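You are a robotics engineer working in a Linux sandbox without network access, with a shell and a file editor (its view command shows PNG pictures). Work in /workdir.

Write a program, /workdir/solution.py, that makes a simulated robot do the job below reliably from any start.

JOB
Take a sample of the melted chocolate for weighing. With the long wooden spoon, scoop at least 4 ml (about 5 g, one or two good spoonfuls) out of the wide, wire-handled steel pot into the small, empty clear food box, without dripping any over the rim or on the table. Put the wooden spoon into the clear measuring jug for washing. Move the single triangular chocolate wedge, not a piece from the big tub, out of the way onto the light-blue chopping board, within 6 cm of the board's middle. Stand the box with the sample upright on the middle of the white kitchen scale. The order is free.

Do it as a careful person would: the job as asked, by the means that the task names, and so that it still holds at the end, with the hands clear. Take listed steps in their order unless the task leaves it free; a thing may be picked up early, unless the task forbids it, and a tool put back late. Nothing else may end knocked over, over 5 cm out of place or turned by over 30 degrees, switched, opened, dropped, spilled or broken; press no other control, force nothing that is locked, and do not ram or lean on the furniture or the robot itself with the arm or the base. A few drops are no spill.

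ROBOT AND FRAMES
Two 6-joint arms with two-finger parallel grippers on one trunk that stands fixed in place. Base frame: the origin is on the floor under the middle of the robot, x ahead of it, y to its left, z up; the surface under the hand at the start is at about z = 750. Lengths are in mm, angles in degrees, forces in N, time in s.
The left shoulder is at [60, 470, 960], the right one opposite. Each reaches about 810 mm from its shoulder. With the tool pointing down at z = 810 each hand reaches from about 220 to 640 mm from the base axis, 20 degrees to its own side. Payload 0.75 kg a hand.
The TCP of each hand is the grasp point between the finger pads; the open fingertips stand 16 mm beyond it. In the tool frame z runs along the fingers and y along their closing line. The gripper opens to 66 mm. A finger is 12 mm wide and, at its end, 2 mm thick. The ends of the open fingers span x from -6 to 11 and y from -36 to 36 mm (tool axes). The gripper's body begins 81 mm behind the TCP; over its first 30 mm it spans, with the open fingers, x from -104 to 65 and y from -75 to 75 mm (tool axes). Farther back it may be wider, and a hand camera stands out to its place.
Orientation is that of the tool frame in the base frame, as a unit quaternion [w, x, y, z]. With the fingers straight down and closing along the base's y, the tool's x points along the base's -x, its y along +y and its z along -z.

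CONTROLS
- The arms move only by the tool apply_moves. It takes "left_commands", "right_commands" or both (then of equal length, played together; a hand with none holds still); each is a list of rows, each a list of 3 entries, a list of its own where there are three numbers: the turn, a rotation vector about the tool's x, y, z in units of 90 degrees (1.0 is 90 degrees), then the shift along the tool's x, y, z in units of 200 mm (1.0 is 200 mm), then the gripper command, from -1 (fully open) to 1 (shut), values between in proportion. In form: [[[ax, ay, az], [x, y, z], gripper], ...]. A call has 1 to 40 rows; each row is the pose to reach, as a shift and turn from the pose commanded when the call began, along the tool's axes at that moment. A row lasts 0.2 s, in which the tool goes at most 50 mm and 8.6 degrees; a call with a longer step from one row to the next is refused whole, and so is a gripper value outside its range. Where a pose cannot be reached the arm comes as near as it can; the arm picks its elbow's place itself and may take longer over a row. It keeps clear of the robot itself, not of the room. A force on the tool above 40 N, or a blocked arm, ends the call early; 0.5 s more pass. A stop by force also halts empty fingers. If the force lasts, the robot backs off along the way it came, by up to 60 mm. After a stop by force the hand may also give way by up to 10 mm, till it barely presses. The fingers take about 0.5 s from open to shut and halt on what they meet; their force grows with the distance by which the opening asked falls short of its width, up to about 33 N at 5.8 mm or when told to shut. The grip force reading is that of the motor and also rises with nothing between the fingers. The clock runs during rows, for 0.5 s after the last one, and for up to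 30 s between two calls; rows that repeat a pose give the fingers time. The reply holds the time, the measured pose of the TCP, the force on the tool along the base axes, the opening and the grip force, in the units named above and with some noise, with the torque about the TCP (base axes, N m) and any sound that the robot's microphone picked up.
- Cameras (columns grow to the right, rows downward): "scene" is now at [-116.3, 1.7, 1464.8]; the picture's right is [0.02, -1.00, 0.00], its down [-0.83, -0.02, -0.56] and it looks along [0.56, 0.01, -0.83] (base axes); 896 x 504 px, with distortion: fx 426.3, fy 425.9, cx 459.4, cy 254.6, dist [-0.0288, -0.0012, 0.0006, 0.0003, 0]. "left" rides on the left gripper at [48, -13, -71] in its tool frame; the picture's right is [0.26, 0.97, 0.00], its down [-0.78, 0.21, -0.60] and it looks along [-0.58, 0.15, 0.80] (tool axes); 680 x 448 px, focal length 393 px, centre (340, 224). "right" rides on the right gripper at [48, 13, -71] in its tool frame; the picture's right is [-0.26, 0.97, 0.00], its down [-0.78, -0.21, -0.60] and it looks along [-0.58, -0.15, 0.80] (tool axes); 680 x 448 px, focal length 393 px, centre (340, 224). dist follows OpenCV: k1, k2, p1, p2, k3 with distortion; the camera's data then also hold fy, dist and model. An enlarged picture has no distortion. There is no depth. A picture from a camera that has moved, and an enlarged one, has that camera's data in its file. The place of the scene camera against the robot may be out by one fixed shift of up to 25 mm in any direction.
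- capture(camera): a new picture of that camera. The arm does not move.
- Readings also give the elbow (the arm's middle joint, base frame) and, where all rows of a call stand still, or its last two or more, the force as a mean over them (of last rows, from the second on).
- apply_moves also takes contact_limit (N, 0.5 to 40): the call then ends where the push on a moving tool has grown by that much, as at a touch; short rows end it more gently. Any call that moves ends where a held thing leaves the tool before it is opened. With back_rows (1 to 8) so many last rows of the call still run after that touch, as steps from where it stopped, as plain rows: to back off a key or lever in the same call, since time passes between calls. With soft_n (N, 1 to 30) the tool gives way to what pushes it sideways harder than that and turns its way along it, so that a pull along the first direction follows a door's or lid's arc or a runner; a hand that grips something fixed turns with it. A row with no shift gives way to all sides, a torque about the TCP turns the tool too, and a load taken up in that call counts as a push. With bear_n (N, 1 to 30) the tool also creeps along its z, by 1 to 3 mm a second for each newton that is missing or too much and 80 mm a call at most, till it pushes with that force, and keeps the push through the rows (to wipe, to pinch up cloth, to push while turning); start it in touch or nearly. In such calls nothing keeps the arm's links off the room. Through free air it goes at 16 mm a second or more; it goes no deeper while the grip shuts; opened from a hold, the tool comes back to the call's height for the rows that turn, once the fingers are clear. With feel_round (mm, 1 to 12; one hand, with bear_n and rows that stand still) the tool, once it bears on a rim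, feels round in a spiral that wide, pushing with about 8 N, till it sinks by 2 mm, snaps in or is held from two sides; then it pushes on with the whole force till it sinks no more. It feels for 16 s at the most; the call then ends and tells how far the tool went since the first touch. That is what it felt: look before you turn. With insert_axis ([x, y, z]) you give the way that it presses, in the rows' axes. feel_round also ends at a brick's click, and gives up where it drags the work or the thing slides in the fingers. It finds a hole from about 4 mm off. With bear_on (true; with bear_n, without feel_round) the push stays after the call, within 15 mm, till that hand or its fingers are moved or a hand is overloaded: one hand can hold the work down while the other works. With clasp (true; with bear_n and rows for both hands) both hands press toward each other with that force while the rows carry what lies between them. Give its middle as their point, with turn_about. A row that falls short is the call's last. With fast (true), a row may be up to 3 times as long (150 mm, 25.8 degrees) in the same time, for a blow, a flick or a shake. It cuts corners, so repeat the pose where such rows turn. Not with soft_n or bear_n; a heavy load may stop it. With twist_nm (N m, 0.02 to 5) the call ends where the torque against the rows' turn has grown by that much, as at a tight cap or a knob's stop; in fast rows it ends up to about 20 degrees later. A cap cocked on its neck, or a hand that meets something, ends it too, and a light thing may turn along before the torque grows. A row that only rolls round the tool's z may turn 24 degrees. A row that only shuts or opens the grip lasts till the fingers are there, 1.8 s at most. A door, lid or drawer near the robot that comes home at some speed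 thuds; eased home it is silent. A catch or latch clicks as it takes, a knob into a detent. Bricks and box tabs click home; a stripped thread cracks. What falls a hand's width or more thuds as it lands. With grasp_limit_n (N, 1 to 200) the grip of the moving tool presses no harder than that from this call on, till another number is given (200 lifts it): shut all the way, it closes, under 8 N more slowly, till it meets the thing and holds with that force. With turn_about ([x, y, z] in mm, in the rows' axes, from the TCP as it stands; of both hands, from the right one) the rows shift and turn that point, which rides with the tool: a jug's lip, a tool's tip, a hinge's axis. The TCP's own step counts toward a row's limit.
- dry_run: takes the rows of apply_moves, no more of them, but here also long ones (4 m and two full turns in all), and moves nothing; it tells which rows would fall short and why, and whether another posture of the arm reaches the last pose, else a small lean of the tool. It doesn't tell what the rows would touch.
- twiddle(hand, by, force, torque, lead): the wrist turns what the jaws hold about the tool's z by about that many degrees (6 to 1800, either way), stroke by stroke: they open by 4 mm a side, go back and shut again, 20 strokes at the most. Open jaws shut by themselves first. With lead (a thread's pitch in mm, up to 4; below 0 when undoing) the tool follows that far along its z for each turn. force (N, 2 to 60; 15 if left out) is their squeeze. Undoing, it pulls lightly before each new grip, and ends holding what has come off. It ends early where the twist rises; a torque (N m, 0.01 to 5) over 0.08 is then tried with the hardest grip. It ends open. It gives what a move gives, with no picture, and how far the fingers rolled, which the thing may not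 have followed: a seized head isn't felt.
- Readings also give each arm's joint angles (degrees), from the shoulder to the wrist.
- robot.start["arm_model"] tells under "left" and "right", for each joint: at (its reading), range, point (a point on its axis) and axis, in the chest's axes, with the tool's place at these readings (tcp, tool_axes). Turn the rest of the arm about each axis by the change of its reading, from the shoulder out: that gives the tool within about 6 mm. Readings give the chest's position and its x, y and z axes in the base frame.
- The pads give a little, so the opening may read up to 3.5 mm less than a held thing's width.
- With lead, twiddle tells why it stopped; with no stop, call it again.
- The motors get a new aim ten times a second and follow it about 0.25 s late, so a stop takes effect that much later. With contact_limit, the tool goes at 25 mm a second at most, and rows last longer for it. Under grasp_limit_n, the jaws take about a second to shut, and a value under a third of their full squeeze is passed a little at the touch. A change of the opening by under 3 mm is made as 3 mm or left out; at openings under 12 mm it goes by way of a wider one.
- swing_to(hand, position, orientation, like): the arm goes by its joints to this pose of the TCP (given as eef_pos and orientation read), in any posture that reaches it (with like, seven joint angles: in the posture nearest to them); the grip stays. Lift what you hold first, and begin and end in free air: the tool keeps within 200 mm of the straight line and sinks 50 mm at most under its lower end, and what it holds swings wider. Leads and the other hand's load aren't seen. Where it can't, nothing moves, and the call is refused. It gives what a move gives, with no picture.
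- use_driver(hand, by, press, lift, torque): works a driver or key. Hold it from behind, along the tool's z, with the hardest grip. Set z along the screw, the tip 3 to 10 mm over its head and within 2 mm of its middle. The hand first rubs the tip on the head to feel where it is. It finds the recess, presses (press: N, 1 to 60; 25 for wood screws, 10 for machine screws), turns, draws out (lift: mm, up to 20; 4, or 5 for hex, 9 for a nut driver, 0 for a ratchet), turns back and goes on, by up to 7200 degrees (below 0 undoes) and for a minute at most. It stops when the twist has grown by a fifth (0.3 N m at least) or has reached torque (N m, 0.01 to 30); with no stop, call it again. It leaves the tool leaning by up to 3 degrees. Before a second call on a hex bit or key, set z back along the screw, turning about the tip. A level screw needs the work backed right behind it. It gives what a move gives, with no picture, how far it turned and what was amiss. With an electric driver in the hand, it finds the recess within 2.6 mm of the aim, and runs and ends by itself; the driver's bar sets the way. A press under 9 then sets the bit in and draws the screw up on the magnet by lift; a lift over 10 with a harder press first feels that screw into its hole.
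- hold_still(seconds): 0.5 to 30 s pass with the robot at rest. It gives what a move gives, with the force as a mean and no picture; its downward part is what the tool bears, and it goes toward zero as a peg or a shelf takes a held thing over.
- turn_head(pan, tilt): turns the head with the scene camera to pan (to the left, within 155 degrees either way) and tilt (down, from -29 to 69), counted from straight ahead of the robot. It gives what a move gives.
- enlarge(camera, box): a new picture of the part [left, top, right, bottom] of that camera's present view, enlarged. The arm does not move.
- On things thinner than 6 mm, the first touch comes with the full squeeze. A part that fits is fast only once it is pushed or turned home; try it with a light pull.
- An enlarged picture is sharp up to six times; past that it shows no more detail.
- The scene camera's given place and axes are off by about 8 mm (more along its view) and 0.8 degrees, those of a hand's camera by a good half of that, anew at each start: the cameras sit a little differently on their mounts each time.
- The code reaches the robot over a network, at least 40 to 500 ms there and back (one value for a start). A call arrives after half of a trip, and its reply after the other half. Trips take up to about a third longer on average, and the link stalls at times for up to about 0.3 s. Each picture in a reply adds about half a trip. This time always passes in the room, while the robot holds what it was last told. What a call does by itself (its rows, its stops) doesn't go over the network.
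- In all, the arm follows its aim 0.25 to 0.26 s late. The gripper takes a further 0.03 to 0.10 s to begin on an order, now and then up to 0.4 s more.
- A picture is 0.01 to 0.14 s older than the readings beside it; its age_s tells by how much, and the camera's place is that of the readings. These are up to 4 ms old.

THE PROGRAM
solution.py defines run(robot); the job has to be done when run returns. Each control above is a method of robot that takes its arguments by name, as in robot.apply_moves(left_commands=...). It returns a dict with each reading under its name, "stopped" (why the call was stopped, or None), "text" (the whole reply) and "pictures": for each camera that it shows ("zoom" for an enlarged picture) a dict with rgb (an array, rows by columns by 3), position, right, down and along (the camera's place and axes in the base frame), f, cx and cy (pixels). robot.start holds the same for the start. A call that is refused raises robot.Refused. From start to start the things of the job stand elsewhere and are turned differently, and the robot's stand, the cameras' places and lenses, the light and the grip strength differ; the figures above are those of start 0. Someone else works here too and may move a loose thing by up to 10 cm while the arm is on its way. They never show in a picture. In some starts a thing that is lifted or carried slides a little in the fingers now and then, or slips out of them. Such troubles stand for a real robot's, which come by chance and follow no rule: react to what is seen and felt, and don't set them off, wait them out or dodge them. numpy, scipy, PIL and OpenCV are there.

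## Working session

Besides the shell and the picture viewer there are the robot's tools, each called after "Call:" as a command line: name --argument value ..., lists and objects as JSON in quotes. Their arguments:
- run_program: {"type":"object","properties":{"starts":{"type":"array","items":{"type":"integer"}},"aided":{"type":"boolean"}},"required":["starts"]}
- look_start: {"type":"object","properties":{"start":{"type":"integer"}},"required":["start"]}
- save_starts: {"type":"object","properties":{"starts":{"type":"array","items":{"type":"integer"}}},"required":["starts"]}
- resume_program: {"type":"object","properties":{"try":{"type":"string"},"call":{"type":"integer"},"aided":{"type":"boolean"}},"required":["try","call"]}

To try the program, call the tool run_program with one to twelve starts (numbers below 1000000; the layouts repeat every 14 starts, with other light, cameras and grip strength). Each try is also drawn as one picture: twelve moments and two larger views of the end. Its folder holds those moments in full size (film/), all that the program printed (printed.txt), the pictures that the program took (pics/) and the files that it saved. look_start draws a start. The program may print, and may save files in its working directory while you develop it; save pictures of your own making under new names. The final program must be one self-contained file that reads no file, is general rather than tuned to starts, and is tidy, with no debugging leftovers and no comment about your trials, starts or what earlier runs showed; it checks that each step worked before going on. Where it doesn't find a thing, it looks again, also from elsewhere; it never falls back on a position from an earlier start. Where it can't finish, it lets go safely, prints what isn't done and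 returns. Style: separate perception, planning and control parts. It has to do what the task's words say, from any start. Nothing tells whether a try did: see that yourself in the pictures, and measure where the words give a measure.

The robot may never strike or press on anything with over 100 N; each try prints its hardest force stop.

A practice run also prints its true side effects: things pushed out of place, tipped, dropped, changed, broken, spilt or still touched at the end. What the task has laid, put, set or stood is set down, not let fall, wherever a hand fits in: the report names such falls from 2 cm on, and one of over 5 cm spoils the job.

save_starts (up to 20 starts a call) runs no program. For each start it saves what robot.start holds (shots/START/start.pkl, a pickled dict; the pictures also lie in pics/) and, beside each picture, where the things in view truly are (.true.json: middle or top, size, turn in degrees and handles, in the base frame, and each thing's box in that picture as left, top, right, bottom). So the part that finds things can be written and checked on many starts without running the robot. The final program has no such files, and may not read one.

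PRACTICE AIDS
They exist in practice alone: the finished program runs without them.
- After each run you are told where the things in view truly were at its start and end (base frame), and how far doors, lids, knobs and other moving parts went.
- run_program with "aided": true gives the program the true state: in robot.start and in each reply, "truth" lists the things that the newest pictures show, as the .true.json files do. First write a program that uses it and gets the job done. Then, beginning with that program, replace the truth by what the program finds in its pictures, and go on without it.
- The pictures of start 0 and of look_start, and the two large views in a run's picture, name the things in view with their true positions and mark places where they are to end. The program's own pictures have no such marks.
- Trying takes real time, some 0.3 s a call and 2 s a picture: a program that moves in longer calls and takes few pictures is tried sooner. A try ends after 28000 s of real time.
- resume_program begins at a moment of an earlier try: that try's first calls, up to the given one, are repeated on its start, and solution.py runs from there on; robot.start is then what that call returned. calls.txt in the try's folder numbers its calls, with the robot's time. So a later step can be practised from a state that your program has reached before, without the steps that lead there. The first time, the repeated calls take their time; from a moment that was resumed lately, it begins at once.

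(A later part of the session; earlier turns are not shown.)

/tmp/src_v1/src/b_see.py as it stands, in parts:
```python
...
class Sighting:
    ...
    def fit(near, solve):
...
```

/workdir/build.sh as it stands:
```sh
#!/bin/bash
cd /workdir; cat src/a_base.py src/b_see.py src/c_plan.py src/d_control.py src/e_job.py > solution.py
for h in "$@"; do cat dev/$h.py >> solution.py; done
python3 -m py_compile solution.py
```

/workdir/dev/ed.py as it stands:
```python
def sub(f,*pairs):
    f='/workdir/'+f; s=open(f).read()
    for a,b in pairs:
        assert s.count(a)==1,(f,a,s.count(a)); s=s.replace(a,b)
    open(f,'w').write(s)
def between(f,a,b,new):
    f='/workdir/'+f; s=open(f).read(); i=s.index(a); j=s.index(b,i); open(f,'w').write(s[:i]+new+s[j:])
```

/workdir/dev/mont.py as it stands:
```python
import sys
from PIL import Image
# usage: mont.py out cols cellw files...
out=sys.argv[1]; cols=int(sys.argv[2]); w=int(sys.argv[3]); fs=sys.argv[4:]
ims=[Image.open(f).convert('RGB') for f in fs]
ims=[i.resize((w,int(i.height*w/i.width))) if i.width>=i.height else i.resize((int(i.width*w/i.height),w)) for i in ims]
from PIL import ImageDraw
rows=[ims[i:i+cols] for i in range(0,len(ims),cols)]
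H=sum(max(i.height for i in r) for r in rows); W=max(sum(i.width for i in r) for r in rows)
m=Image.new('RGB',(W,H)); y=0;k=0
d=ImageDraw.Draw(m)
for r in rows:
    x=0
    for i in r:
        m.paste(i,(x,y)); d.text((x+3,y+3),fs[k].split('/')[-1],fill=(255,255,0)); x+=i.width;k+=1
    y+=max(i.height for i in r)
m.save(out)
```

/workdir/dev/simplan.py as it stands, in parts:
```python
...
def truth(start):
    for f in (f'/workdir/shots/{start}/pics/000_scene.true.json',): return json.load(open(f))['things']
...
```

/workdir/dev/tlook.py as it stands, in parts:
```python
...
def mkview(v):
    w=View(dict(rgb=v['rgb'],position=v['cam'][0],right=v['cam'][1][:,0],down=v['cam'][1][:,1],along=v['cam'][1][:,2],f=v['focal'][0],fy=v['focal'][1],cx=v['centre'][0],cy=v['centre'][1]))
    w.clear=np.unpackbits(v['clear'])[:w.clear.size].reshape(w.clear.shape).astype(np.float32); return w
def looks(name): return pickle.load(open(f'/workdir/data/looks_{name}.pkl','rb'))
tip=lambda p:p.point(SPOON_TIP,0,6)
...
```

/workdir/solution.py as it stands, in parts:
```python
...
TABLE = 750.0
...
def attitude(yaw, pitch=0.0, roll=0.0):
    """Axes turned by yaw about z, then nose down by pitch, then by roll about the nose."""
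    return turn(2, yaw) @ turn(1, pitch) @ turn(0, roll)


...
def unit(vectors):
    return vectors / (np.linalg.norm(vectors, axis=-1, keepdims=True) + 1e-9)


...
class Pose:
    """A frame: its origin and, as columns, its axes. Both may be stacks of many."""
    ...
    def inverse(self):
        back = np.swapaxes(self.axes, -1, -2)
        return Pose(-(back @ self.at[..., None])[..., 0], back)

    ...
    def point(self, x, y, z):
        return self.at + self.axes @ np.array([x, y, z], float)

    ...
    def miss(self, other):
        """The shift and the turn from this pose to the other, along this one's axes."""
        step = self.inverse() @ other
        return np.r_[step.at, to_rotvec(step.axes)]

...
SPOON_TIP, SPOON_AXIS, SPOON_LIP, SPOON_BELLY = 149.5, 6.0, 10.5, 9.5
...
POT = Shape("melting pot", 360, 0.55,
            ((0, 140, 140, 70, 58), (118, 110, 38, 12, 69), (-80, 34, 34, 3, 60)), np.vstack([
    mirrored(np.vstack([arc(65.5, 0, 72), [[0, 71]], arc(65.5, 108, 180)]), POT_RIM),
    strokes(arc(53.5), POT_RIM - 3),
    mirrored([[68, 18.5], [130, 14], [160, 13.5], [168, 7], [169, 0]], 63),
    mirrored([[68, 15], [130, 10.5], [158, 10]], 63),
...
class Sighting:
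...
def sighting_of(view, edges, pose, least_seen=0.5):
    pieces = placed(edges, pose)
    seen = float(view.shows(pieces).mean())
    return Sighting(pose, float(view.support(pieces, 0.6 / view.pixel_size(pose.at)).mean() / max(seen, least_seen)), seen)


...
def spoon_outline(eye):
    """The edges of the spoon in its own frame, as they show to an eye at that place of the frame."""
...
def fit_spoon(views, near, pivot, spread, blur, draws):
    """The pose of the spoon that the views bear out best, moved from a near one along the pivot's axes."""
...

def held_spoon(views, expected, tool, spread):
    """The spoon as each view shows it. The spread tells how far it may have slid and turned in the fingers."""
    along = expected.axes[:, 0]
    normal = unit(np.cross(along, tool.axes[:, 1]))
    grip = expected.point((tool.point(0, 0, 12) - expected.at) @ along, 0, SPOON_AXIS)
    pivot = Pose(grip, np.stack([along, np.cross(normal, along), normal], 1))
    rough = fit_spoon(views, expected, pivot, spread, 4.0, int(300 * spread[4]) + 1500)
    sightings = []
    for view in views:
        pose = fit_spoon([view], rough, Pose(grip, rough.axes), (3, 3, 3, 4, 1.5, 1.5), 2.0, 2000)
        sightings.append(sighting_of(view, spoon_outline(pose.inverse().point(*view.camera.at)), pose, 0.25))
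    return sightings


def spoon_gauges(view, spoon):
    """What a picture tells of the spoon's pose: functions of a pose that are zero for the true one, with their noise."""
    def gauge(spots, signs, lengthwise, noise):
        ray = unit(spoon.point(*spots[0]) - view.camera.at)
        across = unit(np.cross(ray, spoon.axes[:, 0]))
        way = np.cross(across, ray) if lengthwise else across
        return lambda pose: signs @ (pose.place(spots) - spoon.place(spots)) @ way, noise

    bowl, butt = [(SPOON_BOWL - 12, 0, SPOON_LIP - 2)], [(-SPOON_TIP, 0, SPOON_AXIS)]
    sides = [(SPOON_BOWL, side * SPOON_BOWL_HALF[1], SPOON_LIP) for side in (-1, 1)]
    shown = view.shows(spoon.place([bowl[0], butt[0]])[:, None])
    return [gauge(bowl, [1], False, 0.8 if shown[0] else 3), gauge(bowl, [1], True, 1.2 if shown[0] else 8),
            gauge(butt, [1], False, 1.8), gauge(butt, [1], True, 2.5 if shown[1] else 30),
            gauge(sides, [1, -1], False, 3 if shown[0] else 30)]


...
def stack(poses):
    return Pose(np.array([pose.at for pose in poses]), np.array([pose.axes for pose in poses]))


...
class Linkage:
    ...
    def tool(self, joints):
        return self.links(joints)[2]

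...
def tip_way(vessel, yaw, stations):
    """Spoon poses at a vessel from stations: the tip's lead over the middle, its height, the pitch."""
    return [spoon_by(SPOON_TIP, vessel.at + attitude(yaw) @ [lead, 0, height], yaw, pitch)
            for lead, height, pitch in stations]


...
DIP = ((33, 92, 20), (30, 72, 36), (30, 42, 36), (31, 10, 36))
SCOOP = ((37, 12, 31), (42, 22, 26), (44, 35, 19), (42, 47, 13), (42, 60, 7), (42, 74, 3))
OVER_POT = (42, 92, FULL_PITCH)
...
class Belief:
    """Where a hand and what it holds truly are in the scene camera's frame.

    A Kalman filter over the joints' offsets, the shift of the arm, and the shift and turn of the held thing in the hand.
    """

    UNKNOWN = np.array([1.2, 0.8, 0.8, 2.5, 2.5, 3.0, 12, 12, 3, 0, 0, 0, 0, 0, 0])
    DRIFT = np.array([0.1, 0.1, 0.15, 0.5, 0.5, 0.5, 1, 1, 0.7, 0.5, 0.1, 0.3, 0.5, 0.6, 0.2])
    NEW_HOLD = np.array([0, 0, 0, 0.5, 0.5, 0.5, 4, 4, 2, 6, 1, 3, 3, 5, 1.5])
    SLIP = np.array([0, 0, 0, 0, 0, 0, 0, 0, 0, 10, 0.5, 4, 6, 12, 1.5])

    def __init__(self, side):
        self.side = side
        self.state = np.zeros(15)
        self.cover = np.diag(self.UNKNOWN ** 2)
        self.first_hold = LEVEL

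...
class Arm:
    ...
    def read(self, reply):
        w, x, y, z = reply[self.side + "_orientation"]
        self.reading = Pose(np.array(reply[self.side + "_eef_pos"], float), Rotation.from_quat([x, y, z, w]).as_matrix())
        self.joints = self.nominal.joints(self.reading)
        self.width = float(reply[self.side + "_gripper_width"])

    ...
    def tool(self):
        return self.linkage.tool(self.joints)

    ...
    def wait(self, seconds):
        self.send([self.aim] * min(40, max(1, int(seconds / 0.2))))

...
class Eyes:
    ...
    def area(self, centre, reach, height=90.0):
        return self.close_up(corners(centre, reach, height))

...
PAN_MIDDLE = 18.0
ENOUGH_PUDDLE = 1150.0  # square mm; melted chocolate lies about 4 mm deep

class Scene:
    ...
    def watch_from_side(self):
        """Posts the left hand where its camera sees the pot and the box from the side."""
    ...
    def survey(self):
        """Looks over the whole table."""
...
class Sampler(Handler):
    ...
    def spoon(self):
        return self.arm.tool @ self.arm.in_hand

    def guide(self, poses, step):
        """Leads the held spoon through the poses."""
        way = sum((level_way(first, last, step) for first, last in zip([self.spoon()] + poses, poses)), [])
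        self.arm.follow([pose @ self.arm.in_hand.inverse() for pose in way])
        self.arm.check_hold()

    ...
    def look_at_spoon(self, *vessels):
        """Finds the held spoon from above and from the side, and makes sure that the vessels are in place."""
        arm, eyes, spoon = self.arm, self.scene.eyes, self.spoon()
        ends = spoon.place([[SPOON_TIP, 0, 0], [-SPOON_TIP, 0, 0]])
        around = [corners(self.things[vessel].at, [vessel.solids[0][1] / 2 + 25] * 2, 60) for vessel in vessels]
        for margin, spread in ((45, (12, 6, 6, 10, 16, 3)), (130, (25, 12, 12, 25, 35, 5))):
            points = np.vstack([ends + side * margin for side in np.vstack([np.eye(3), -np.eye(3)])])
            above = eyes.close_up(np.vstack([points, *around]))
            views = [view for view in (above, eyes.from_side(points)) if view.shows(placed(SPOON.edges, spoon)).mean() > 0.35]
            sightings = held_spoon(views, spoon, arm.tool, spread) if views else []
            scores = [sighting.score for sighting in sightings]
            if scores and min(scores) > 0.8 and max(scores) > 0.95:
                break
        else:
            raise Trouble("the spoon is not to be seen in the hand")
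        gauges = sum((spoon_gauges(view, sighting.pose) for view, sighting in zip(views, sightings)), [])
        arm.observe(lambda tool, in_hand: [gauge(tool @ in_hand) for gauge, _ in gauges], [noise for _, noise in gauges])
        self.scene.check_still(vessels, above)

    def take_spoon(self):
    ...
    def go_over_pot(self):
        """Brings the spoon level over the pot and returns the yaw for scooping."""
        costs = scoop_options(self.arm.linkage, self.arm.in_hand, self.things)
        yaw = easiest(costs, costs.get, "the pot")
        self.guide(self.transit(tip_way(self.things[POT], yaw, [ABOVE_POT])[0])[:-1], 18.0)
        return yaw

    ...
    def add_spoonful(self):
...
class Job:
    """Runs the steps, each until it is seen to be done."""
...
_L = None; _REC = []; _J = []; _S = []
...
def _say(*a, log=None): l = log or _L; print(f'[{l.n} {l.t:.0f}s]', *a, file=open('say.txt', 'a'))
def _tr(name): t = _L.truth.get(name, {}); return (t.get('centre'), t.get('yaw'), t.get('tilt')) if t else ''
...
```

```bash
cd /workdir && cut -c1-200 runs/024_start25/say.txt | grep -v align; cat dev/exp2.py; ls runs/024_start25 runs/023_start15
```

```text
[11 21s] side [0.83, 0.96]
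[12 21s] find wooden spoon [ 351.8 -166.5  750. ] 0 ([370.0, -180.0, 758.0], 0.0, 0)
[26 46s] touch right [ 328.4 -177.4  775.6] tool [ 301.9 -161.2  774.6]
[30 52s] touch right [ 330.8 -179.4  774.6] tool [ 304.4 -163.2  773.6]
[32 55s] took wooden spoon w 10.9 q [ 59.  32. 107. -32.  52.  80.] tool in thing [-46.9   2.4  16.1] z [0.28, -0.25, -0.93] ([370.0, -178.0, 758.0], 0.0, 14)
[37 63s] look pot 1.18/0.7 1.16/0.9 surprise [ 6.2  1.3 -2.3] tip [ 39.6  -5.2 144.8] pitch 9.3 tilt 11 err [ 0.   0.4 -0.2] true tilt 20 hold [-3. -0.  1.  5.  1. -1.]
[40 67s] look pot 1.12/0.8 1.12/0.9 surprise [-1.1 -1.8 -1.3] tip [27.1  0.2 65.7] pitch 36.3 tilt 36 err [-0.   0.6 -1.2] true tilt 38 hold [-3. -0.  2.  6.  1. -1.]
[41 71s] DEEP plain 3.6379074573351318
[45 75s] look pot 1.11/0.8 1.02/0.7 surprise [-0.8  4.9 15. ] tip [42.7  2.3 81. ] pitch 0.5 tilt 2 err [-0.1  0.8  0.3] true tilt 14 hold [-4.  0.  2.  8. -1. -2.]
[50 82s] look pot 1.09/0.8 1.04/0.7 surprise [-1.2 -0.3  1.3] tip [39.3 -1.4 87.9] pitch 1.0 tilt 2 err [-0.7  1.1  0.5] true tilt 12 hold [-4.  0.  2. 10. -2. -2.]
[53 87s] look box 1.18/0.8 1.05/0.7 surprise [ 4.3  0.9 -0.3] tip [33.6  3.7 95.9] pitch 1.0 tilt 2 err [ 0.5  1.6 -0.3] true tilt 10 hold [-4. -0.  2. 11. -2. -2.]
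[58 107s] look box 1.23/0.8 1.17/0.6 surprise [-0.1 -0.1 -0.2] tip [28.5 11.5 88.5] pitch 1.5 tilt 2 err [ 0.1  1.6 -0.6] true tilt 9 hold [-4. -0.  2. 11. -2. -2.]
[60 112s] PUDDLE 1653.0
[63 113s] look pot 1.18/0.8 1.02/1.0 surprise [-1.1 -0.5  0. ] tip [ 33.7   0.4 121.6] pitch 7.8 tilt 8 err [ 1.   0.4 -1.1] true tilt 12 hold [-4. -0.  2. 12. -2. -2.]
[66 117s] look pot 1.17/0.9 1.11/0.8 surprise [-2.8 -0.6  2.2] tip [29.5  2.2 74.6] pitch 35.7 tilt 36 err [ 0.8 -0.7 -1.6] true tilt 37 hold [-3. -0.  3. 12. -3. -2.]
[67 121s] DEEP plain 10.210741156625659
[72 125s] look pot 1.24/0.8 1.09/0.7 surprise [0.3 1.7 2.7] tip [43.4  1.8 76.6] pitch 2.5 tilt 3 err [-0.7  0.6  0. ] true tilt 8 hold [-3. -0.  3. 13. -3. -2.]
[77 132s] look pot 1.15/0.8 1.19/0.7 surprise [ 0.2 -0.2 -0.5] tip [41.7 -0.4 92.5] pitch 0.9 tilt 1 err [-0.6  1.1 -0.2] true tilt 8 hold [-3. -0.  3. 13. -3. -2.]
[80 137s] look box 1.20/0.8 1.13/0.6 surprise [1.1 0.3 0.4] tip [31.3 10.1 97. ] pitch 0.8 tilt 1 err [ 0.2  0.8 -0. ] true tilt 7 hold [-3. -0.  3. 13. -3. -2.]
[85 157s] look box 1.21/0.8 1.16/0.6 surprise [ 0.6 -0.1 -0.3] tip [29.3 10.6 88.5] pitch 1.7 tilt 2 err [-0.1  1.3 -0.1] true tilt 7 hold [-3. -0.  3. 13. -3. -2.]
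[87 162s] PUDDLE 1590.5
[90 163s] look pot 1.13/0.7 1.09/0.8 surprise [ -3.3  -2.  -10. ] tip [ 31.1   0.5 109.5] pitch 11.0 tilt 11 err [-0.9 -0.4  0. ] true tilt 14 hold [-3.  0.  3. 14. -1. -2.]
[93 166s] look pot 1.23/0.9 1.09/0.8 surprise [-0.3 -2.2 -0.6] tip [31.1 -0.4 74.1] pitch 35.9 tilt 36 err [ 0.2 -0.1 -0.5] true tilt 37 hold [-3.  0.  3. 14. -0. -2.]
[94 170s] DEEP dwell 9.545563746200287
[100 179s] look pot 1.18/0.7 1.04/0.7 surprise [0.6 2.9 5.3] tip [44.4  1.6 79.7] pitch 1.9 tilt 2 err [0.1 0.4 0.7] true tilt 7 hold [-3.  0.  3. 14. -1. -2.]
[105 187s] look pot 1.16/0.8 1.17/0.7 surprise [-0.5 -0.4  0.1] tip [41.4  0.1 93.4] pitch 0.8 tilt 1 err [0.3 0.5 0.4] true tilt 7 hold [-3.  0.  3. 15. -1. -2.]
[108 192s] look box 1.25/0.8 1.21/0.6 surprise [ -0.8   0.1 -10.7] tip [30.  11.9 83.5] pitch 3.7 tilt 4 err [0.  0.3 0.2] true tilt 8 hold [-5. -0.  3. 14.  0. -3.]
[114 212s] look box 1.24/0.8 1.17/0.6 surprise [ 1.1 -0.3 -1.5] tip [29.4 11.8 89.7] pitch 2.0 tilt 2 err [ 0.7  0.5 -0. ] true tilt 6 hold [-5. -0.  3. 14.  1. -3.]
[116 217s] PUDDLE 1594.5
[119 218s] look pot 1.18/0.7 1.09/0.8 surprise [-0.6 -0.5 -1.6] tip [ 33.4   1.1 120.2] pitch 8.7 tilt 9 err [ 0.2 -0.6 -0.3] true tilt 10 hold [-5. -0.  3. 15.  1. -3.]
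[122 222s] look pot 1.23/0.9 1.09/0.8 surprise [-1. -1. -0.] tip [30.1  1.  74.6] pitch 35.8 tilt 36 err [ 0.5 -1.1 -1.4] true tilt 36 hold [-4. -0.  3. 15.  1. -3.]
[123 226s] DEEP stir 11.000592129131519
[129 233s] look pot 1.21/0.8 1.05/0.7 surprise [0.1 1.3 1.1] tip [43.1  1.6 75.5] pitch 3.1 tilt 3 err [-0.8 -0.2  0.7] true tilt 6 hold [-4. -0.  3. 15.  1. -3.]
[134 240s] look pot 1.16/0.8 1.07/0.7 surprise [ -1.5   0.  -11.2] tip [41.1  0.6 81.4] pitch 3.7 tilt 4 err [-1.3 -0.6  0.1] true tilt 7 hold [-4. -0.  4. 15.  4. -3.]
[137 245s] look box 1.23/0.8 1.14/0.7 surprise [ 2.8  0.2 -0.9] tip [ 31.8 -10.2  92.7] pitch 1.7 tilt 2 err [ 1.3  0.9 -0.7] true tilt 6 hold [-4. -0.  4. 15.  4. -3.]
[142 265s] look box 1.24/0.8 1.13/0.7 surprise [ -1.8  -0.4 -10.1] tip [28.5 -8.4 82.4] pitch 3.8 tilt 4 err [ 0.8  0.5 -0.9] true tilt 8 hold [-4. -0.  4. 14.  6. -3.]
[144 270s] PUDDLE 1592.5
[147 271s] look pot 1.11/0.8 1.09/0.8 surprise [ -3.   -2.6 -17.6] tip [ 31.2  -0.5 104.2] pitch 13.1 tilt 13 err [ 0.  -0.4 -0.1] true tilt 14 hold [-3. -0.  4. 14. 11. -3.]
[150 275s] look pot 1.21/0.9 1.09/0.9 surprise [-0.8  0.4 -0.2] tip [29.4  2.1 70.9] pitch 35.9 tilt 36 err [ 1.4 -0.7 -0.9] true tilt 36 hold [-4. -0.  4. 14. 11. -3.]
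[151 277s] DEEP fast 10.02985945406897
[156 281s] look pot 1.20/0.8 1.05/0.7 surprise [0.5 1.1 2. ] tip [43.1  0.8 78.3] pitch 2.6 tilt 3 err [-0.  -0.   0.1] true tilt 5 hold [-4. -0.  4. 14. 11. -3.]
[161 289s] look pot 1.18/0.8 1.15/0.7 surprise [ 0.1 -0.3 -0.4] tip [41.9 -0.6 91.9] pitch 1.1 tilt 1 err [-0.3  0.  -0.1] true tilt 5 hold [-4. -0.  4. 14. 12. -3.]
[164 294s] look box 1.24/0.8 1.17/0.7 surprise [ 1.6 -0.4  0.9] tip [ 30.7 -12.8  94.3] pitch 0.9 tilt 1 err [ 0.8  1.2 -0.3] true tilt 5 hold [-3. -0.  4. 14. 12. -3.]
[169 313s] look box 1.25/0.8 1.18/0.7 surprise [ -3.4  -0.1 -12.9] tip [26.5 -8.7 77.4] pitch 4.6 tilt 5 err [ 0.2  0.7 -0.6] true tilt 8 hold [-3. -0.  4. 14. 14. -3.]
[171 318s] PUDDLE 1592.5
[175 326s] look jug 1.36/0.7 0.99/0.9 surprise [ 13.7  -1.1 -20.5] tip [ 33.5  -9.4 157. ] pitch 13.3 tilt 13 err [-3.9  1.2 -0.7] true tilt 16 hold [-2. -1.  5. 14. 18. -3.]
[178 331s] look jug 1.29/0.6 surprise [-4.  -8.7 -0.3] tip [  1.2   6.6 164.5] pitch 66.6 tilt 67 err [-1.8  1.3  0.5] true tilt 68 hold [-1. -1.  6. 14. 19. -3.]
[184 347s] LEANING 1.39
[187 347s] end 947s real
def _run(robot):
    job = Job(robot); sc = job.scene; s = job.sampler; sc.survey(); sc.watch_from_side(); s.take_spoon(); pot = sc.things[POT]
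    OUT = ((41, 35, 21), (42, 47, 14), (42, 60, 7), (42, 74, 3))
    trials = [(((31, 13, 36),), 0, ((38, 22, 29),) + OUT),
              (((31, 13, 36),), 3, ((38, 22, 29),) + OUT),
              (((31, 9, 36),), 0, ((38, 22, 29),) + OUT),
              (((38, 22, 29), (43, 22, 26)), 0, ((44, 35, 19),) + OUT[1:]),
              (((24, 6, 42),), 0, ((30, 28, 40), (38, 42, 21)) + OUT[1:]),
              (((31, 11, 36), (37, 12, 31)), 0, ((42, 21, 26), (44, 35, 19)) + OUT[1:]),
              (((31, 4, 36),), 0, ((38, 22, 29),) + OUT)]
    for k, (down, dwell, up) in enumerate(trials):
        if k == 0: yaw = s.go_over_pot(); s.look_at_spoon(POT)
        s.guide(tip_way(pot, yaw, DIP[:2]), 12.0); s.look_at_spoon(POT)
        s.guide(tip_way(pot, yaw, DIP[1:3] + down), 7.0)
        if dwell: s.arm.wait(dwell)
        v = sc.eyes.area(pot.at, (110, 160), 100); t = _L.truth['wooden spoon']; now = s.spoon()
        _say('TRIAL', k, down, 'est tip', attitude(yaw).T @ (now.point(SPOON_TIP, 0, 6) - pot.at), round(now.pitch, 1), 'est centre z', round(now.point(0, 0, 8)[2], 1), 'true', t['centre'], t['tilt'], 'pot', _tr('melting pot'))
        s.guide(tip_way(pot, yaw, up), 5.0)
        v2 = sc.eyes.area(pot.at + [30, 0, 0], (75, 75), 80)
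        cv2.imwrite(f't{k}a.png', v.rgb.astype(np.uint8)[..., ::-1]); cv2.imwrite(f't{k}b.png', v2.rgb.astype(np.uint8)[..., ::-1])
        if k < len(trials) - 1: w = [spoon_by(SPOON_BOWL, pot.at + [0, 0, 92], yaw, p, -r) for p, r in ((5, 0), (20, 65))]; s.guide(w, 12.0); s.arm.wait(2); s.guide(w[:1], 12.0)
runs/023_start15:
calls.pkl
calls.txt
film
film.png
log.txt
pics
printed.txt
say.txt
solution.py
t0a.png
t0b.png
t1a.png
t1b.png
t2a.png
t2b.png
t3a.png
t3b.png
t4a.png
t4b.png
t5a.png
t5b.png
t6a.png
t6b.png

runs/024_start25:
calls.pkl
calls.txt
film
film.png
log.txt
pics
printed.txt
say.txt
solution.py
t0b.png
t1a.png
t1b.png
t2a.png
t2b.png
t3a.png
t3b.png
t4a.png
t4b.png
```

```bash
cd /workdir && python3 dev/mont.py /tmp/m.png 4 380 runs/023_start15/t?b.png runs/024_start25/t?b.png; grep TRIAL runs/023_start15/say.txt | cut -c1-230; cat runs/024_start25/printed.txt | head -30
```

```text
[45 74s] TRIAL 0 ((31, 13, 36),) est tip [29.8 -0.3  8. ] 36.3 est centre z 848.2 true [440.0, -122.0, 848.0] 37 pot ([529.0, -50.0, 784.0], 90.0, 0)
[56 102s] TRIAL 1 ((31, 13, 36),) est tip [31.   4.  11.3] 35.9 est centre z 850.5 true [438.0, -121.0, 851.0] 36 pot ([529.0, -50.0, 784.0], 90.0, 0)
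[66 126s] TRIAL 2 ((31, 9, 36),) est tip [31.6  2.3  5.5] 36.0 est centre z 845.0 true [439.0, -121.0, 844.0] 36 pot ([529.0, -50.0, 784.0], 90.0, 0)
[76 151s] TRIAL 3 ((38, 22, 29), (43, 22, 26)) est tip [42.   1.7 16.5] 26.6 est centre z 835.3 true [438.0, -125.0, 835.0] 27 pot ([529.0, -50.0, 784.0], 90.0, 0)
[86 174s] TRIAL 4 ((24, 6, 42),) est tip [23.8  1.   4.2] 42.2 est centre z 856.1 true [441.0, -119.0, 856.0] 43 pot ([529.0, -50.0, 784.0], 90.0, 0)
[96 200s] TRIAL 5 ((31, 11, 36), (37, 12, 31)) est tip [34.2  0.9  4.6] 31.5 est centre z 834.5 true [439.0, -124.0, 837.0] 31 pot ([529.0, -50.0, 784.0], 90.0, 0)
[106 225s] TRIAL 6 ((31, 4, 36),) est tip [28.8  0.6 -1.1] 36.6 est centre z 839.5 true [439.0, -122.0, 841.0] 36 pot ([529.0, -50.0, 784.0], 90.0, 0)
```

View /tmp/m.png

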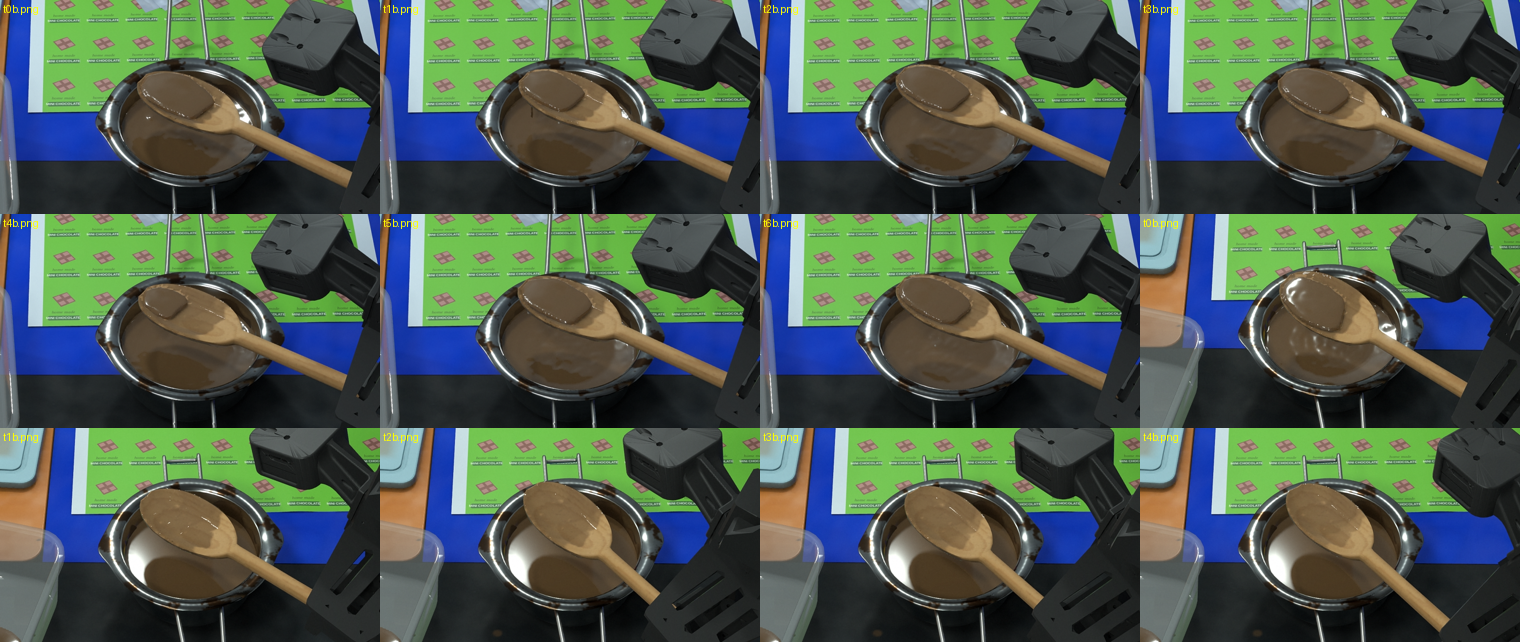

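```bash
cd /workdir && python3 dev/mont.py /tmp/m.png 2 760 runs/024_start25/t0b.png runs/024_start25/t1b.png runs/024_start25/t1a.png runs/024_start25/t3a.png runs/023_start15/t0a.png runs/023_start15/t1a.png; sed -n 28,80p runs/024_start25/log.txt | cut -c1-170
```

```text
48 82.4 apply_moves right rows 2 {} p [330.5, -153.9, 854.3] F [11.1, 14.1, -5.3] w 10.9 23.0  | 
51 87.4 apply_moves right rows 17 {} p [287.4, -20.6, 863.2] F [-7.3, -17.9, -0.9] w 10.9 22.9  | 
54 95.0 apply_moves right rows 30 {} p [287.2, -14.5, 916.6] F [1.8, 3.5, 3.9] w 10.8 23.0  | 
55 100.5 apply_moves right rows 25 {} p [287.3, -14.9, 915.4] F [-3.3, -1.9, 3.2] w 10.8 23.0  | 
56 106.9 apply_moves right rows 29 {} p [280.6, -22.8, 857.4] F [9.0, 19.8, -4.7] w 10.8 23.1  | 
59 112.0 apply_moves right rows 13 {} p [322.1, -152.1, 913.7] F [10.7, 14.0, -3.1] w 10.8 22.8  | 
61 113.2 apply_moves right rows 2 {} p [323.8, -153.3, 914.1] F [-8.6, -10.6, -1.0] w 10.8 23.4  | 
64 116.9 apply_moves right rows 11 {} p [346.9, -121.6, 960.0] F [-16.6, -20.5, -6.4] w 10.8 22.9  | 
67 120.7 apply_moves right rows 11 {} p [351.1, -120.2, 895.3] F [2.3, 3.7, 5.6] w 11.1 23.9  | 
69 124.6 apply_moves right rows 16 {} p [328.1, -146.7, 848.2] F [11.7, 12.8, -3.9] w 10.8 22.9  | 
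73 126.5 apply_moves right rows 1 {} p [327.5, -148.8, 848.7] F [-10.0, -10.0, -1.4] w 10.8 23.3  | 
74 131.0 apply_moves right rows 20 {} p [328.4, -148.0, 849.4] F [-6.9, -6.7, 0.8] w 10.8 23.1  | 
75 132.2 apply_moves right rows 3 {} p [327.9, -149.4, 858.5] F [11.3, 12.6, -5.4] w 10.8 23.0  | 
78 137.2 apply_moves right rows 17 {} p [279.9, -19.5, 862.9] F [-7.9, -17.6, -1.0] w 10.8 23.5  | 
81 144.7 apply_moves right rows 30 {} p [289.2, -12.9, 914.9] F [1.2, 3.4, 3.3] w 10.8 22.9  | 
82 150.3 apply_moves right rows 25 {} p [288.8, -13.6, 913.4] F [-1.7, -0.1, 3.7] w 10.8 22.8  | 
83 156.7 apply_moves right rows 29 {} p [278.4, -21.0, 857.8] F [10.6, 19.5, -4.1] w 10.8 22.6  | 
86 161.9 apply_moves right rows 13 {} p [305.8, -132.1, 913.3] F [9.1, 15.8, -2.9] w 10.8 22.9  | 
88 163.0 apply_moves right rows 2 {} p [304.7, -132.5, 913.2] F [9.3, 15.5, -2.2] w 10.8 22.8  | 
91 166.4 apply_moves right rows 9 {} p [334.4, -106.0, 959.2] F [-16.9, -20.6, -6.0] w 10.8 22.6  | 
94 170.2 apply_moves right rows 11 {} p [334.4, -106.8, 894.6] F [2.8, 4.7, 6.5] w 11.1 22.6  | 
95 174.8 apply_moves right rows 20 {} p [334.4, -107.6, 892.6] F [-4.0, -3.4, 2.5] w 10.9 23.2  | 
97 178.7 apply_moves right rows 16 {} p [309.0, -126.5, 848.9] F [10.2, 13.9, -4.9] w 10.8 22.8  | 
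101 180.9 apply_moves right rows 2 {} p [309.4, -129.3, 848.0] F [-9.1, -12.8, 0.5] w 10.8 22.8  | 
102 185.4 apply_moves right rows 20 {} p [310.5, -129.0, 847.8] F [-5.5, -6.6, 1.7] w 10.8 22.8  | 
103 186.7 apply_moves right rows 3 {} p [309.1, -130.7, 858.8] F [10.6, 13.9, -4.1] w 10.8 23.1  | 
106 191.6 apply_moves right rows 16 {} p [278.8, -19.4, 861.3] F [-6.4, -14.9, -0.4] w 10.8 22.8  | 
109 199.3 apply_moves right rows 30 {} p [287.9, -13.7, 912.5] F [-1.5, 0.5, 2.9] w 10.8 22.8  | 
110 200.0 apply_moves right rows 1 {} p [288.0, -12.6, 916.3] F [-4.8, -3.0, 3.1] w 10.8 22.9  | 
111 205.6 apply_moves right rows 25 {} p [288.2, -12.8, 915.4] F [-4.5, -2.7, 2.8] w 10.8 23.2  | 
112 212.0 apply_moves right rows 29 {} p [277.4, -20.5, 860.5] F [9.0, 18.0, -4.5] w 10.8 23.1  | 
115 217.2 apply_moves right rows 12 {} p [306.0, -131.9, 914.3] F [9.2, 15.0, -2.9] w 10.8 23.1  | 
117 218.3 apply_moves right rows 2 {} p [302.9, -131.5, 914.9] F [-2.7, -1.3, -7.7] w 10.8 23.2  | 
120 221.9 apply_moves right rows 10 {} p [332.4, -107.0, 959.0] F [-15.5, -19.5, -5.5] w 10.8 23.0  | 
123 225.8 apply_moves right rows 11 {} p [335.0, -106.6, 895.4] F [4.0, 3.2, 5.7] w 11.1 22.8  | 
124 229.0 apply_moves right rows 13 {} p [333.5, -105.1, 894.5] F [-13.6, -18.5, -1.9] w 11.3 22.7  | 
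126 232.7 apply_moves right rows 15 {} p [308.2, -126.6, 849.4] F [10.6, 14.6, -5.8] w 10.8 23.1  | 
130 234.6 apply_moves right rows 1 {} p [309.5, -129.2, 848.2] F [8.0, 14.9, -5.2] w 10.8 22.7  | 
131 239.2 apply_moves right rows 20 {} p [309.3, -130.3, 848.4] F [5.4, 9.7, -5.1] w 10.8 22.6  | 
132 240.4 apply_moves right rows 3 {} p [308.4, -129.1, 858.3] F [10.6, 13.8, -4.6] w 10.8 22.4  | 
135 245.1 apply_moves right rows 16 {} p [295.3, -28.6, 861.9] F [-8.6, -15.1, 0.2] w 10.8 22.9  | 
138 252.7 apply_moves right rows 30 {} p [292.6, -8.4, 924.9] F [1.0, 3.0, 4.0] w 10.8 23.3  | 
139 258.3 apply_moves right rows 25 {} p [291.8, -8.5, 923.7] F [1.2, -0.3, 3.1] w 10.8 22.9  | 
140 264.7 apply_moves right rows 29 {} p [294.3, -30.4, 859.9] F [8.7, 18.6, -5.2] w 10.8 22.8  | 
143 269.8 apply_moves right rows 12 {} p [304.5, -131.7, 913.3] F [9.6, 14.5, -4.2] w 10.8 22.8  | 
145 271.1 apply_moves right rows 2 {} p [303.4, -132.1, 913.9] F [5.8, 12.2, -4.3] w 10.8 22.7  | 
148 274.6 apply_moves right rows 9 {} p [329.9, -108.6, 955.7] F [-13.0, -16.2, -4.6] w 10.8 23.4  | 
151 277.2 apply_moves right rows 4 {} p [333.4, -107.2, 895.5] F [1.2, 2.5, 6.2] w 11.1 23.4  | 
153 281.1 apply_moves right rows 16 {} p [307.1, -127.5, 849.8] F [10.1, 13.3, -6.6] w 10.8 22.6  | 
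157 283.1 apply_moves right rows 1 {} p [307.5, -128.9, 848.2] F [-0.7, 0.4, 4.7] w 10.8 22.7  | 
158 287.7 apply_moves right rows 20 {} p [306.7, -130.8, 846.3] F [-2.1, -1.3, 3.6] w 10.8 23.4  | 
159 289.1 apply_moves right rows 3 {} p [307.3, -129.9, 858.0] F [8.2, 12.1, -7.0] w 10.8 22.8  | 
162 293.7 apply_moves right rows 15 {} p [293.8, -30.8, 858.7] F [-8.3, -15.3, 1.1] w 10.8 22.5  | 
```

View /tmp/m.png

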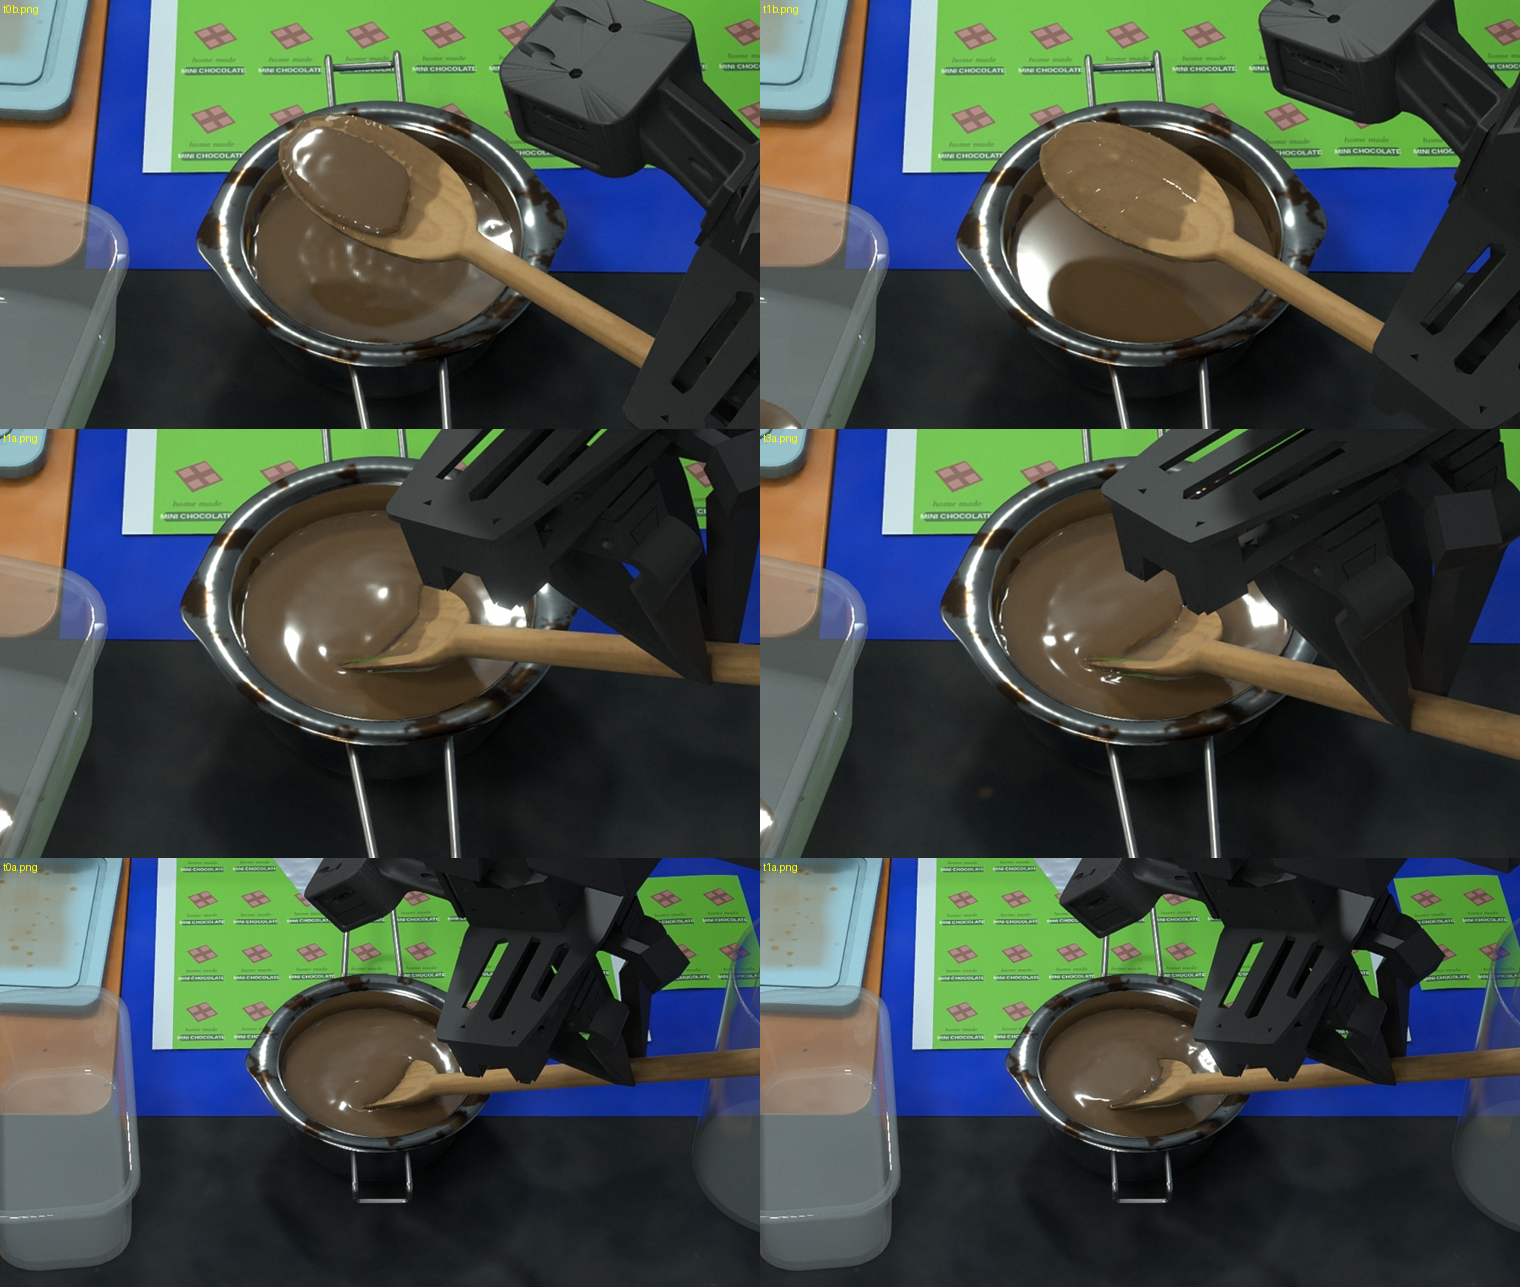

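```bash
cd /workdir && cat dev/ed.py && cat > /tmp/e.py <<'EOF'
exec(open('/workdir/dev/ed.py').read())
between('b_see','def held_spoon(','def spoon_gauges(','''def held_spoon(views, expected, tool, spreads):
    """The spoon as each view shows it. The spreads, tried in turn, tell how far it may have slid and turned in the fingers."""
    along = expected.axes[:, 0]
    normal = unit(np.cross(along, tool.axes[:, 1]))
    grip = expected.point((tool.point(0, 0, 12) - expected.at) @ along, 0, SPOON_AXIS)
    pivot = Pose(grip, np.stack([along, np.cross(normal, along), normal], 1))

    def sighting(view, rough):
        pose = fit_spoon([view], rough, Pose(grip, rough.axes), (3, 3, 3, 4, 1.5, 1.5), 2.0, 2000)
        return sighting_of(view, spoon_outline(pose.inverse().point(*view.camera.at)), pose, 0.25)

    fits = []
    for spread in spreads:
        rough = fit_spoon(views, expected, pivot, spread, 4.0, int(300 * spread[4]) + 1500)
        fits.append([sighting(view, rough) for view in views])
        if min(fit.score for fit in fits[-1]) > 1.0:
            break
    return max(fits, key=lambda sightings: sum(fit.score for fit in sightings))


''')
sub('b_see',("gauge(sides, [1, -1], False, 3 if shown[0] else 30)","gauge(sides, [1, -1], False, 1.3 if shown[0] else 30)"))
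sub('d_control',("4, 4, 2, 6, 1, 3, 3, 5, 1.5])","4, 4, 2, 6, 1, 3, 10, 5, 1.5])"))
sub('e_job',("for margin, spread in ((45, (12, 6, 6, 10, 16, 3)), (130, (25, 12, 12, 25, 35, 5))):","for margin, spreads in ((45, SMALL_SLIDES), (130, SMALL_SLIDES + LARGE_SLIDES)):"),
 ("held_spoon(views, spoon, arm.tool, spread) if","held_spoon(views, spoon, arm.tool, spreads) if"),
 ("ENOUGH_PUDDLE =","SMALL_SLIDES = ((7, 5, 5, 5, 5, 2), (12, 6, 6, 6, 16, 3))\nLARGE_SLIDES = ((25, 12, 12, 8, 35, 5), (12, 8, 8, 25, 12, 4))\nENOUGH_PUDDLE ="))
EOF
python3 /tmp/e.py; cat > dev/exp4.py <<'EOF'
def _run(robot):
    job = Job(robot); sc = job.scene; s = job.sampler; sc.survey(); sc.watch_from_side(); s.take_spoon(); pot = sc.things[POT]
    s.add_spoonful()
    for k, deep in enumerate(((32, 4, 35), (32, 7, 35), (31, 10, 36), (32, 5, 35))):
        yaw = s.go_over_pot(); s.look_at_spoon(POT)
        s.guide(tip_way(pot, yaw, DIP[:2]), 12.0); s.look_at_spoon(POT)
        s.guide(tip_way(pot, yaw, DIP[1:3] + (deep,)), 7.0)
        if abs(s.spoon().point(SPOON_TIP, 0, 6)[2] - TABLE - deep[1]) > 1: s.guide(tip_way(pot, yaw, [deep]), 7.0)
        v = sc.eyes.area(pot.at, (110, 160), 100); t = _L.truth['wooden spoon']; now = s.spoon()
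        _say('TRIAL', k, deep, 'est tip', attitude(yaw).T @ (now.point(SPOON_TIP, 0, 6) - pot.at), round(now.pitch, 1), 'est centre z', round(now.point(0, 0, 8)[2], 1), 'true', t['centre'], t['tilt'], 'pot', _tr('melting pot'))
        s.guide(tip_way(pot, yaw, SCOOP), 5.0)
        v2 = sc.eyes.area(pot.at + [30, 0, 0], (75, 75), 80)
        cv2.imwrite(f't{k}a.png', v.rgb.astype(np.uint8)[..., ::-1]); cv2.imwrite(f't{k}b.png', v2.rgb.astype(np.uint8)[..., ::-1])
        s.look_at_spoon(POT); s.guide(tip_way(pot, yaw, SCOOP[-1:]), 5.0); s.arm.wait(4.0); s.guide(tip_way(pot, yaw, [OVER_POT]), 6.0)
        s.loaded = True; s.add_spoonful()
EOF
./build.sh hook exp4; grep -n "def held_spoon" -A3 solution.py | head; grep -n "def spoon_gauges" solution.py
```

```text
def sub(f,*pairs):
    f='/workdir/'+f; s=open(f).read()
    for a,b in pairs:
        assert s.count(a)==1,(f,a,s.count(a)); s=s.replace(a,b)
    open(f,'w').write(s)
def between(f,a,b,new):
    f='/workdir/'+f; s=open(f).read(); i=s.index(a); j=s.index(b,i); open(f,'w').write(s[:i]+new+s[j:])
487:def held_spoon(views, expected, tool, spread):
488-    """The spoon as each view shows it. The spread tells how far it may have slid and turned in the fingers."""
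489-    along = expected.axes[:, 0]
490-    normal = unit(np.cross(along, tool.axes[:, 1]))
501:def spoon_gauges(view, spoon):Traceback (most recent call last):
  File "/tmp/e.py", line 2, in <module>
    between('b_see','def held_spoon(','def spoon_gauges(','''def held_spoon(views, expected, tool, spreads):
    ~~~~~~~^^^^^^^^^^^^^^^^^^^^^^^^^^^^^^^^^^^^^^^^^^^^^^^^^^^^^^^^^^^^^^^^^^^^^^^^^^^^^^^^^^^^^^^^^^^^^^^^^
        """The spoon as each view shows it. The spreads, tried in turn, tell how far it may have slid and turned in the fingers."""
        ^^^^^^^^^^^^^^^^^^^^^^^^^^^^^^^^^^^^^^^^^^^^^^^^^^^^^^^^^^^^^^^^^^^^^^^^^^^^^^^^^^^^^^^^^^^^^^^^^^^^^^^^^^^^^^^^^^^^^^^^^^^
    ...<17 lines>...
    
    
    ''')
    ^^^^
  File "<string>", line 7, in between
FileNotFoundError: [Errno 2] No such file or directory: '/workdir/b_see'
```

```bash
cd /workdir && sed -i "s/'b_see'/'src\/b_see.py'/; s/'d_control'/'src\/d_control.py'/; s/'e_job'/'src\/e_job.py'/" /tmp/e.py && python3 /tmp/e.py && ./build.sh hook exp4 && grep -n "SLIDES" solution.py && cat > dev/tlook3.py <<'EOF'
exec(open('/workdir/dev/tlook.py').read().split("if __name__")[0])
S=((7, 5, 5, 5, 5, 2), (12, 6, 6, 6, 16, 3))
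for name in sys.argv[1:]:
    for k,r in enumerate(looks(name)[:4]):
        if len(r['views'])<2: continue
        vs=[mkview(v) for v in r['views']]; tool=Pose(*r['tool']); b=Pose(*r['before']); a=Pose(*r['after']); out=f"{name[-7:]} {k} tt {r['truth']['tilt']}"
        t0=time.time(); ss=held_spoon(vs,b,tool,S)
        print(out+f" | {time.time()-t0:.1f}s "+' '.join(f"{s.score:.2f}/{s.seen:.1f} r{b.miss(s.pose)[3]:.0f} p{b.miss(s.pose)[4]:.0f} d{np.linalg.norm(tip(s.pose)-tip(a)):.0f}" for s in ss),flush=True)
EOF
python3 dev/tlook3.py 021_start14 021_start25 023_start15 024_start25
```

```text
1186:SMALL_SLIDES = ((7, 5, 5, 5, 5, 2), (12, 6, 6, 6, 16, 3))
1187:LARGE_SLIDES = ((25, 12, 12, 8, 35, 5), (12, 8, 8, 25, 12, 4))
1471:        for margin, spreads in ((45, SMALL_SLIDES), (130, SMALL_SLIDES + LARGE_SLIDES)):
start14 0 tt 25 | 1.5s 1.24/0.7 r-9 p20 d91 1.14/0.7 r-9 p20 d94
start14 1 tt 59 | 1.5s 0.90/0.9 r-14 p17 d51 0.92/1.0 r-15 p17 d50
start14 2 tt 22 | 1.5s 0.93/0.5 r-14 p4 d59 1.06/0.7 r-13 p4 d60
start14 3 tt 29 | 1.6s 0.52/0.7 r13 p8 d35 0.71/0.8 r16 p8 d37
start25 0 tt 2 | 1.3s 1.17/0.9 r9 p1 d2 0.97/0.8 r8 p1 d4
start25 1 tt 36 | 0.8s 1.21/0.9 r5 p-1 d4 1.10/0.9 r5 p-1 d1
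start25 2 tt 3 | 0.7s 1.18/0.8 r3 p-5 d5 1.02/0.6 r1 p-5 d4
start25 3 tt 5 | 0.6s 1.16/0.8 r1 p-1 d1 1.01/0.6 r1 p-2 d3
start15 0 tt 2 | 0.6s 1.14/0.8 r8 p0 d8 1.05/0.7 r7 p-1 d4
start15 1 tt 37 | 0.6s 1.12/0.9 r3 p-0 d3 1.02/1.0 r3 p-0 d5
start15 2 tt 34 | 0.7s 1.07/0.9 r1 p-3 d2 1.05/0.9 r1 p-3 d2
start25 0 tt 20 | 0.7s 1.18/0.7 r-11 p1 d2 1.15/0.9 r-12 p1 d4
start25 1 tt 38 | 1.0s 1.12/0.8 r-5 p-0 d2 1.12/0.9 r-6 p-0 d4
start25 2 tt 14 | 0.6s 1.11/0.8 r-8 p-5 d6 1.02/0.7 r-8 p-5 d4
start25 3 tt 12 | 0.6s 1.09/0.8 r-7 p-1 d1 1.05/0.7 r-7 p-1 d1
```

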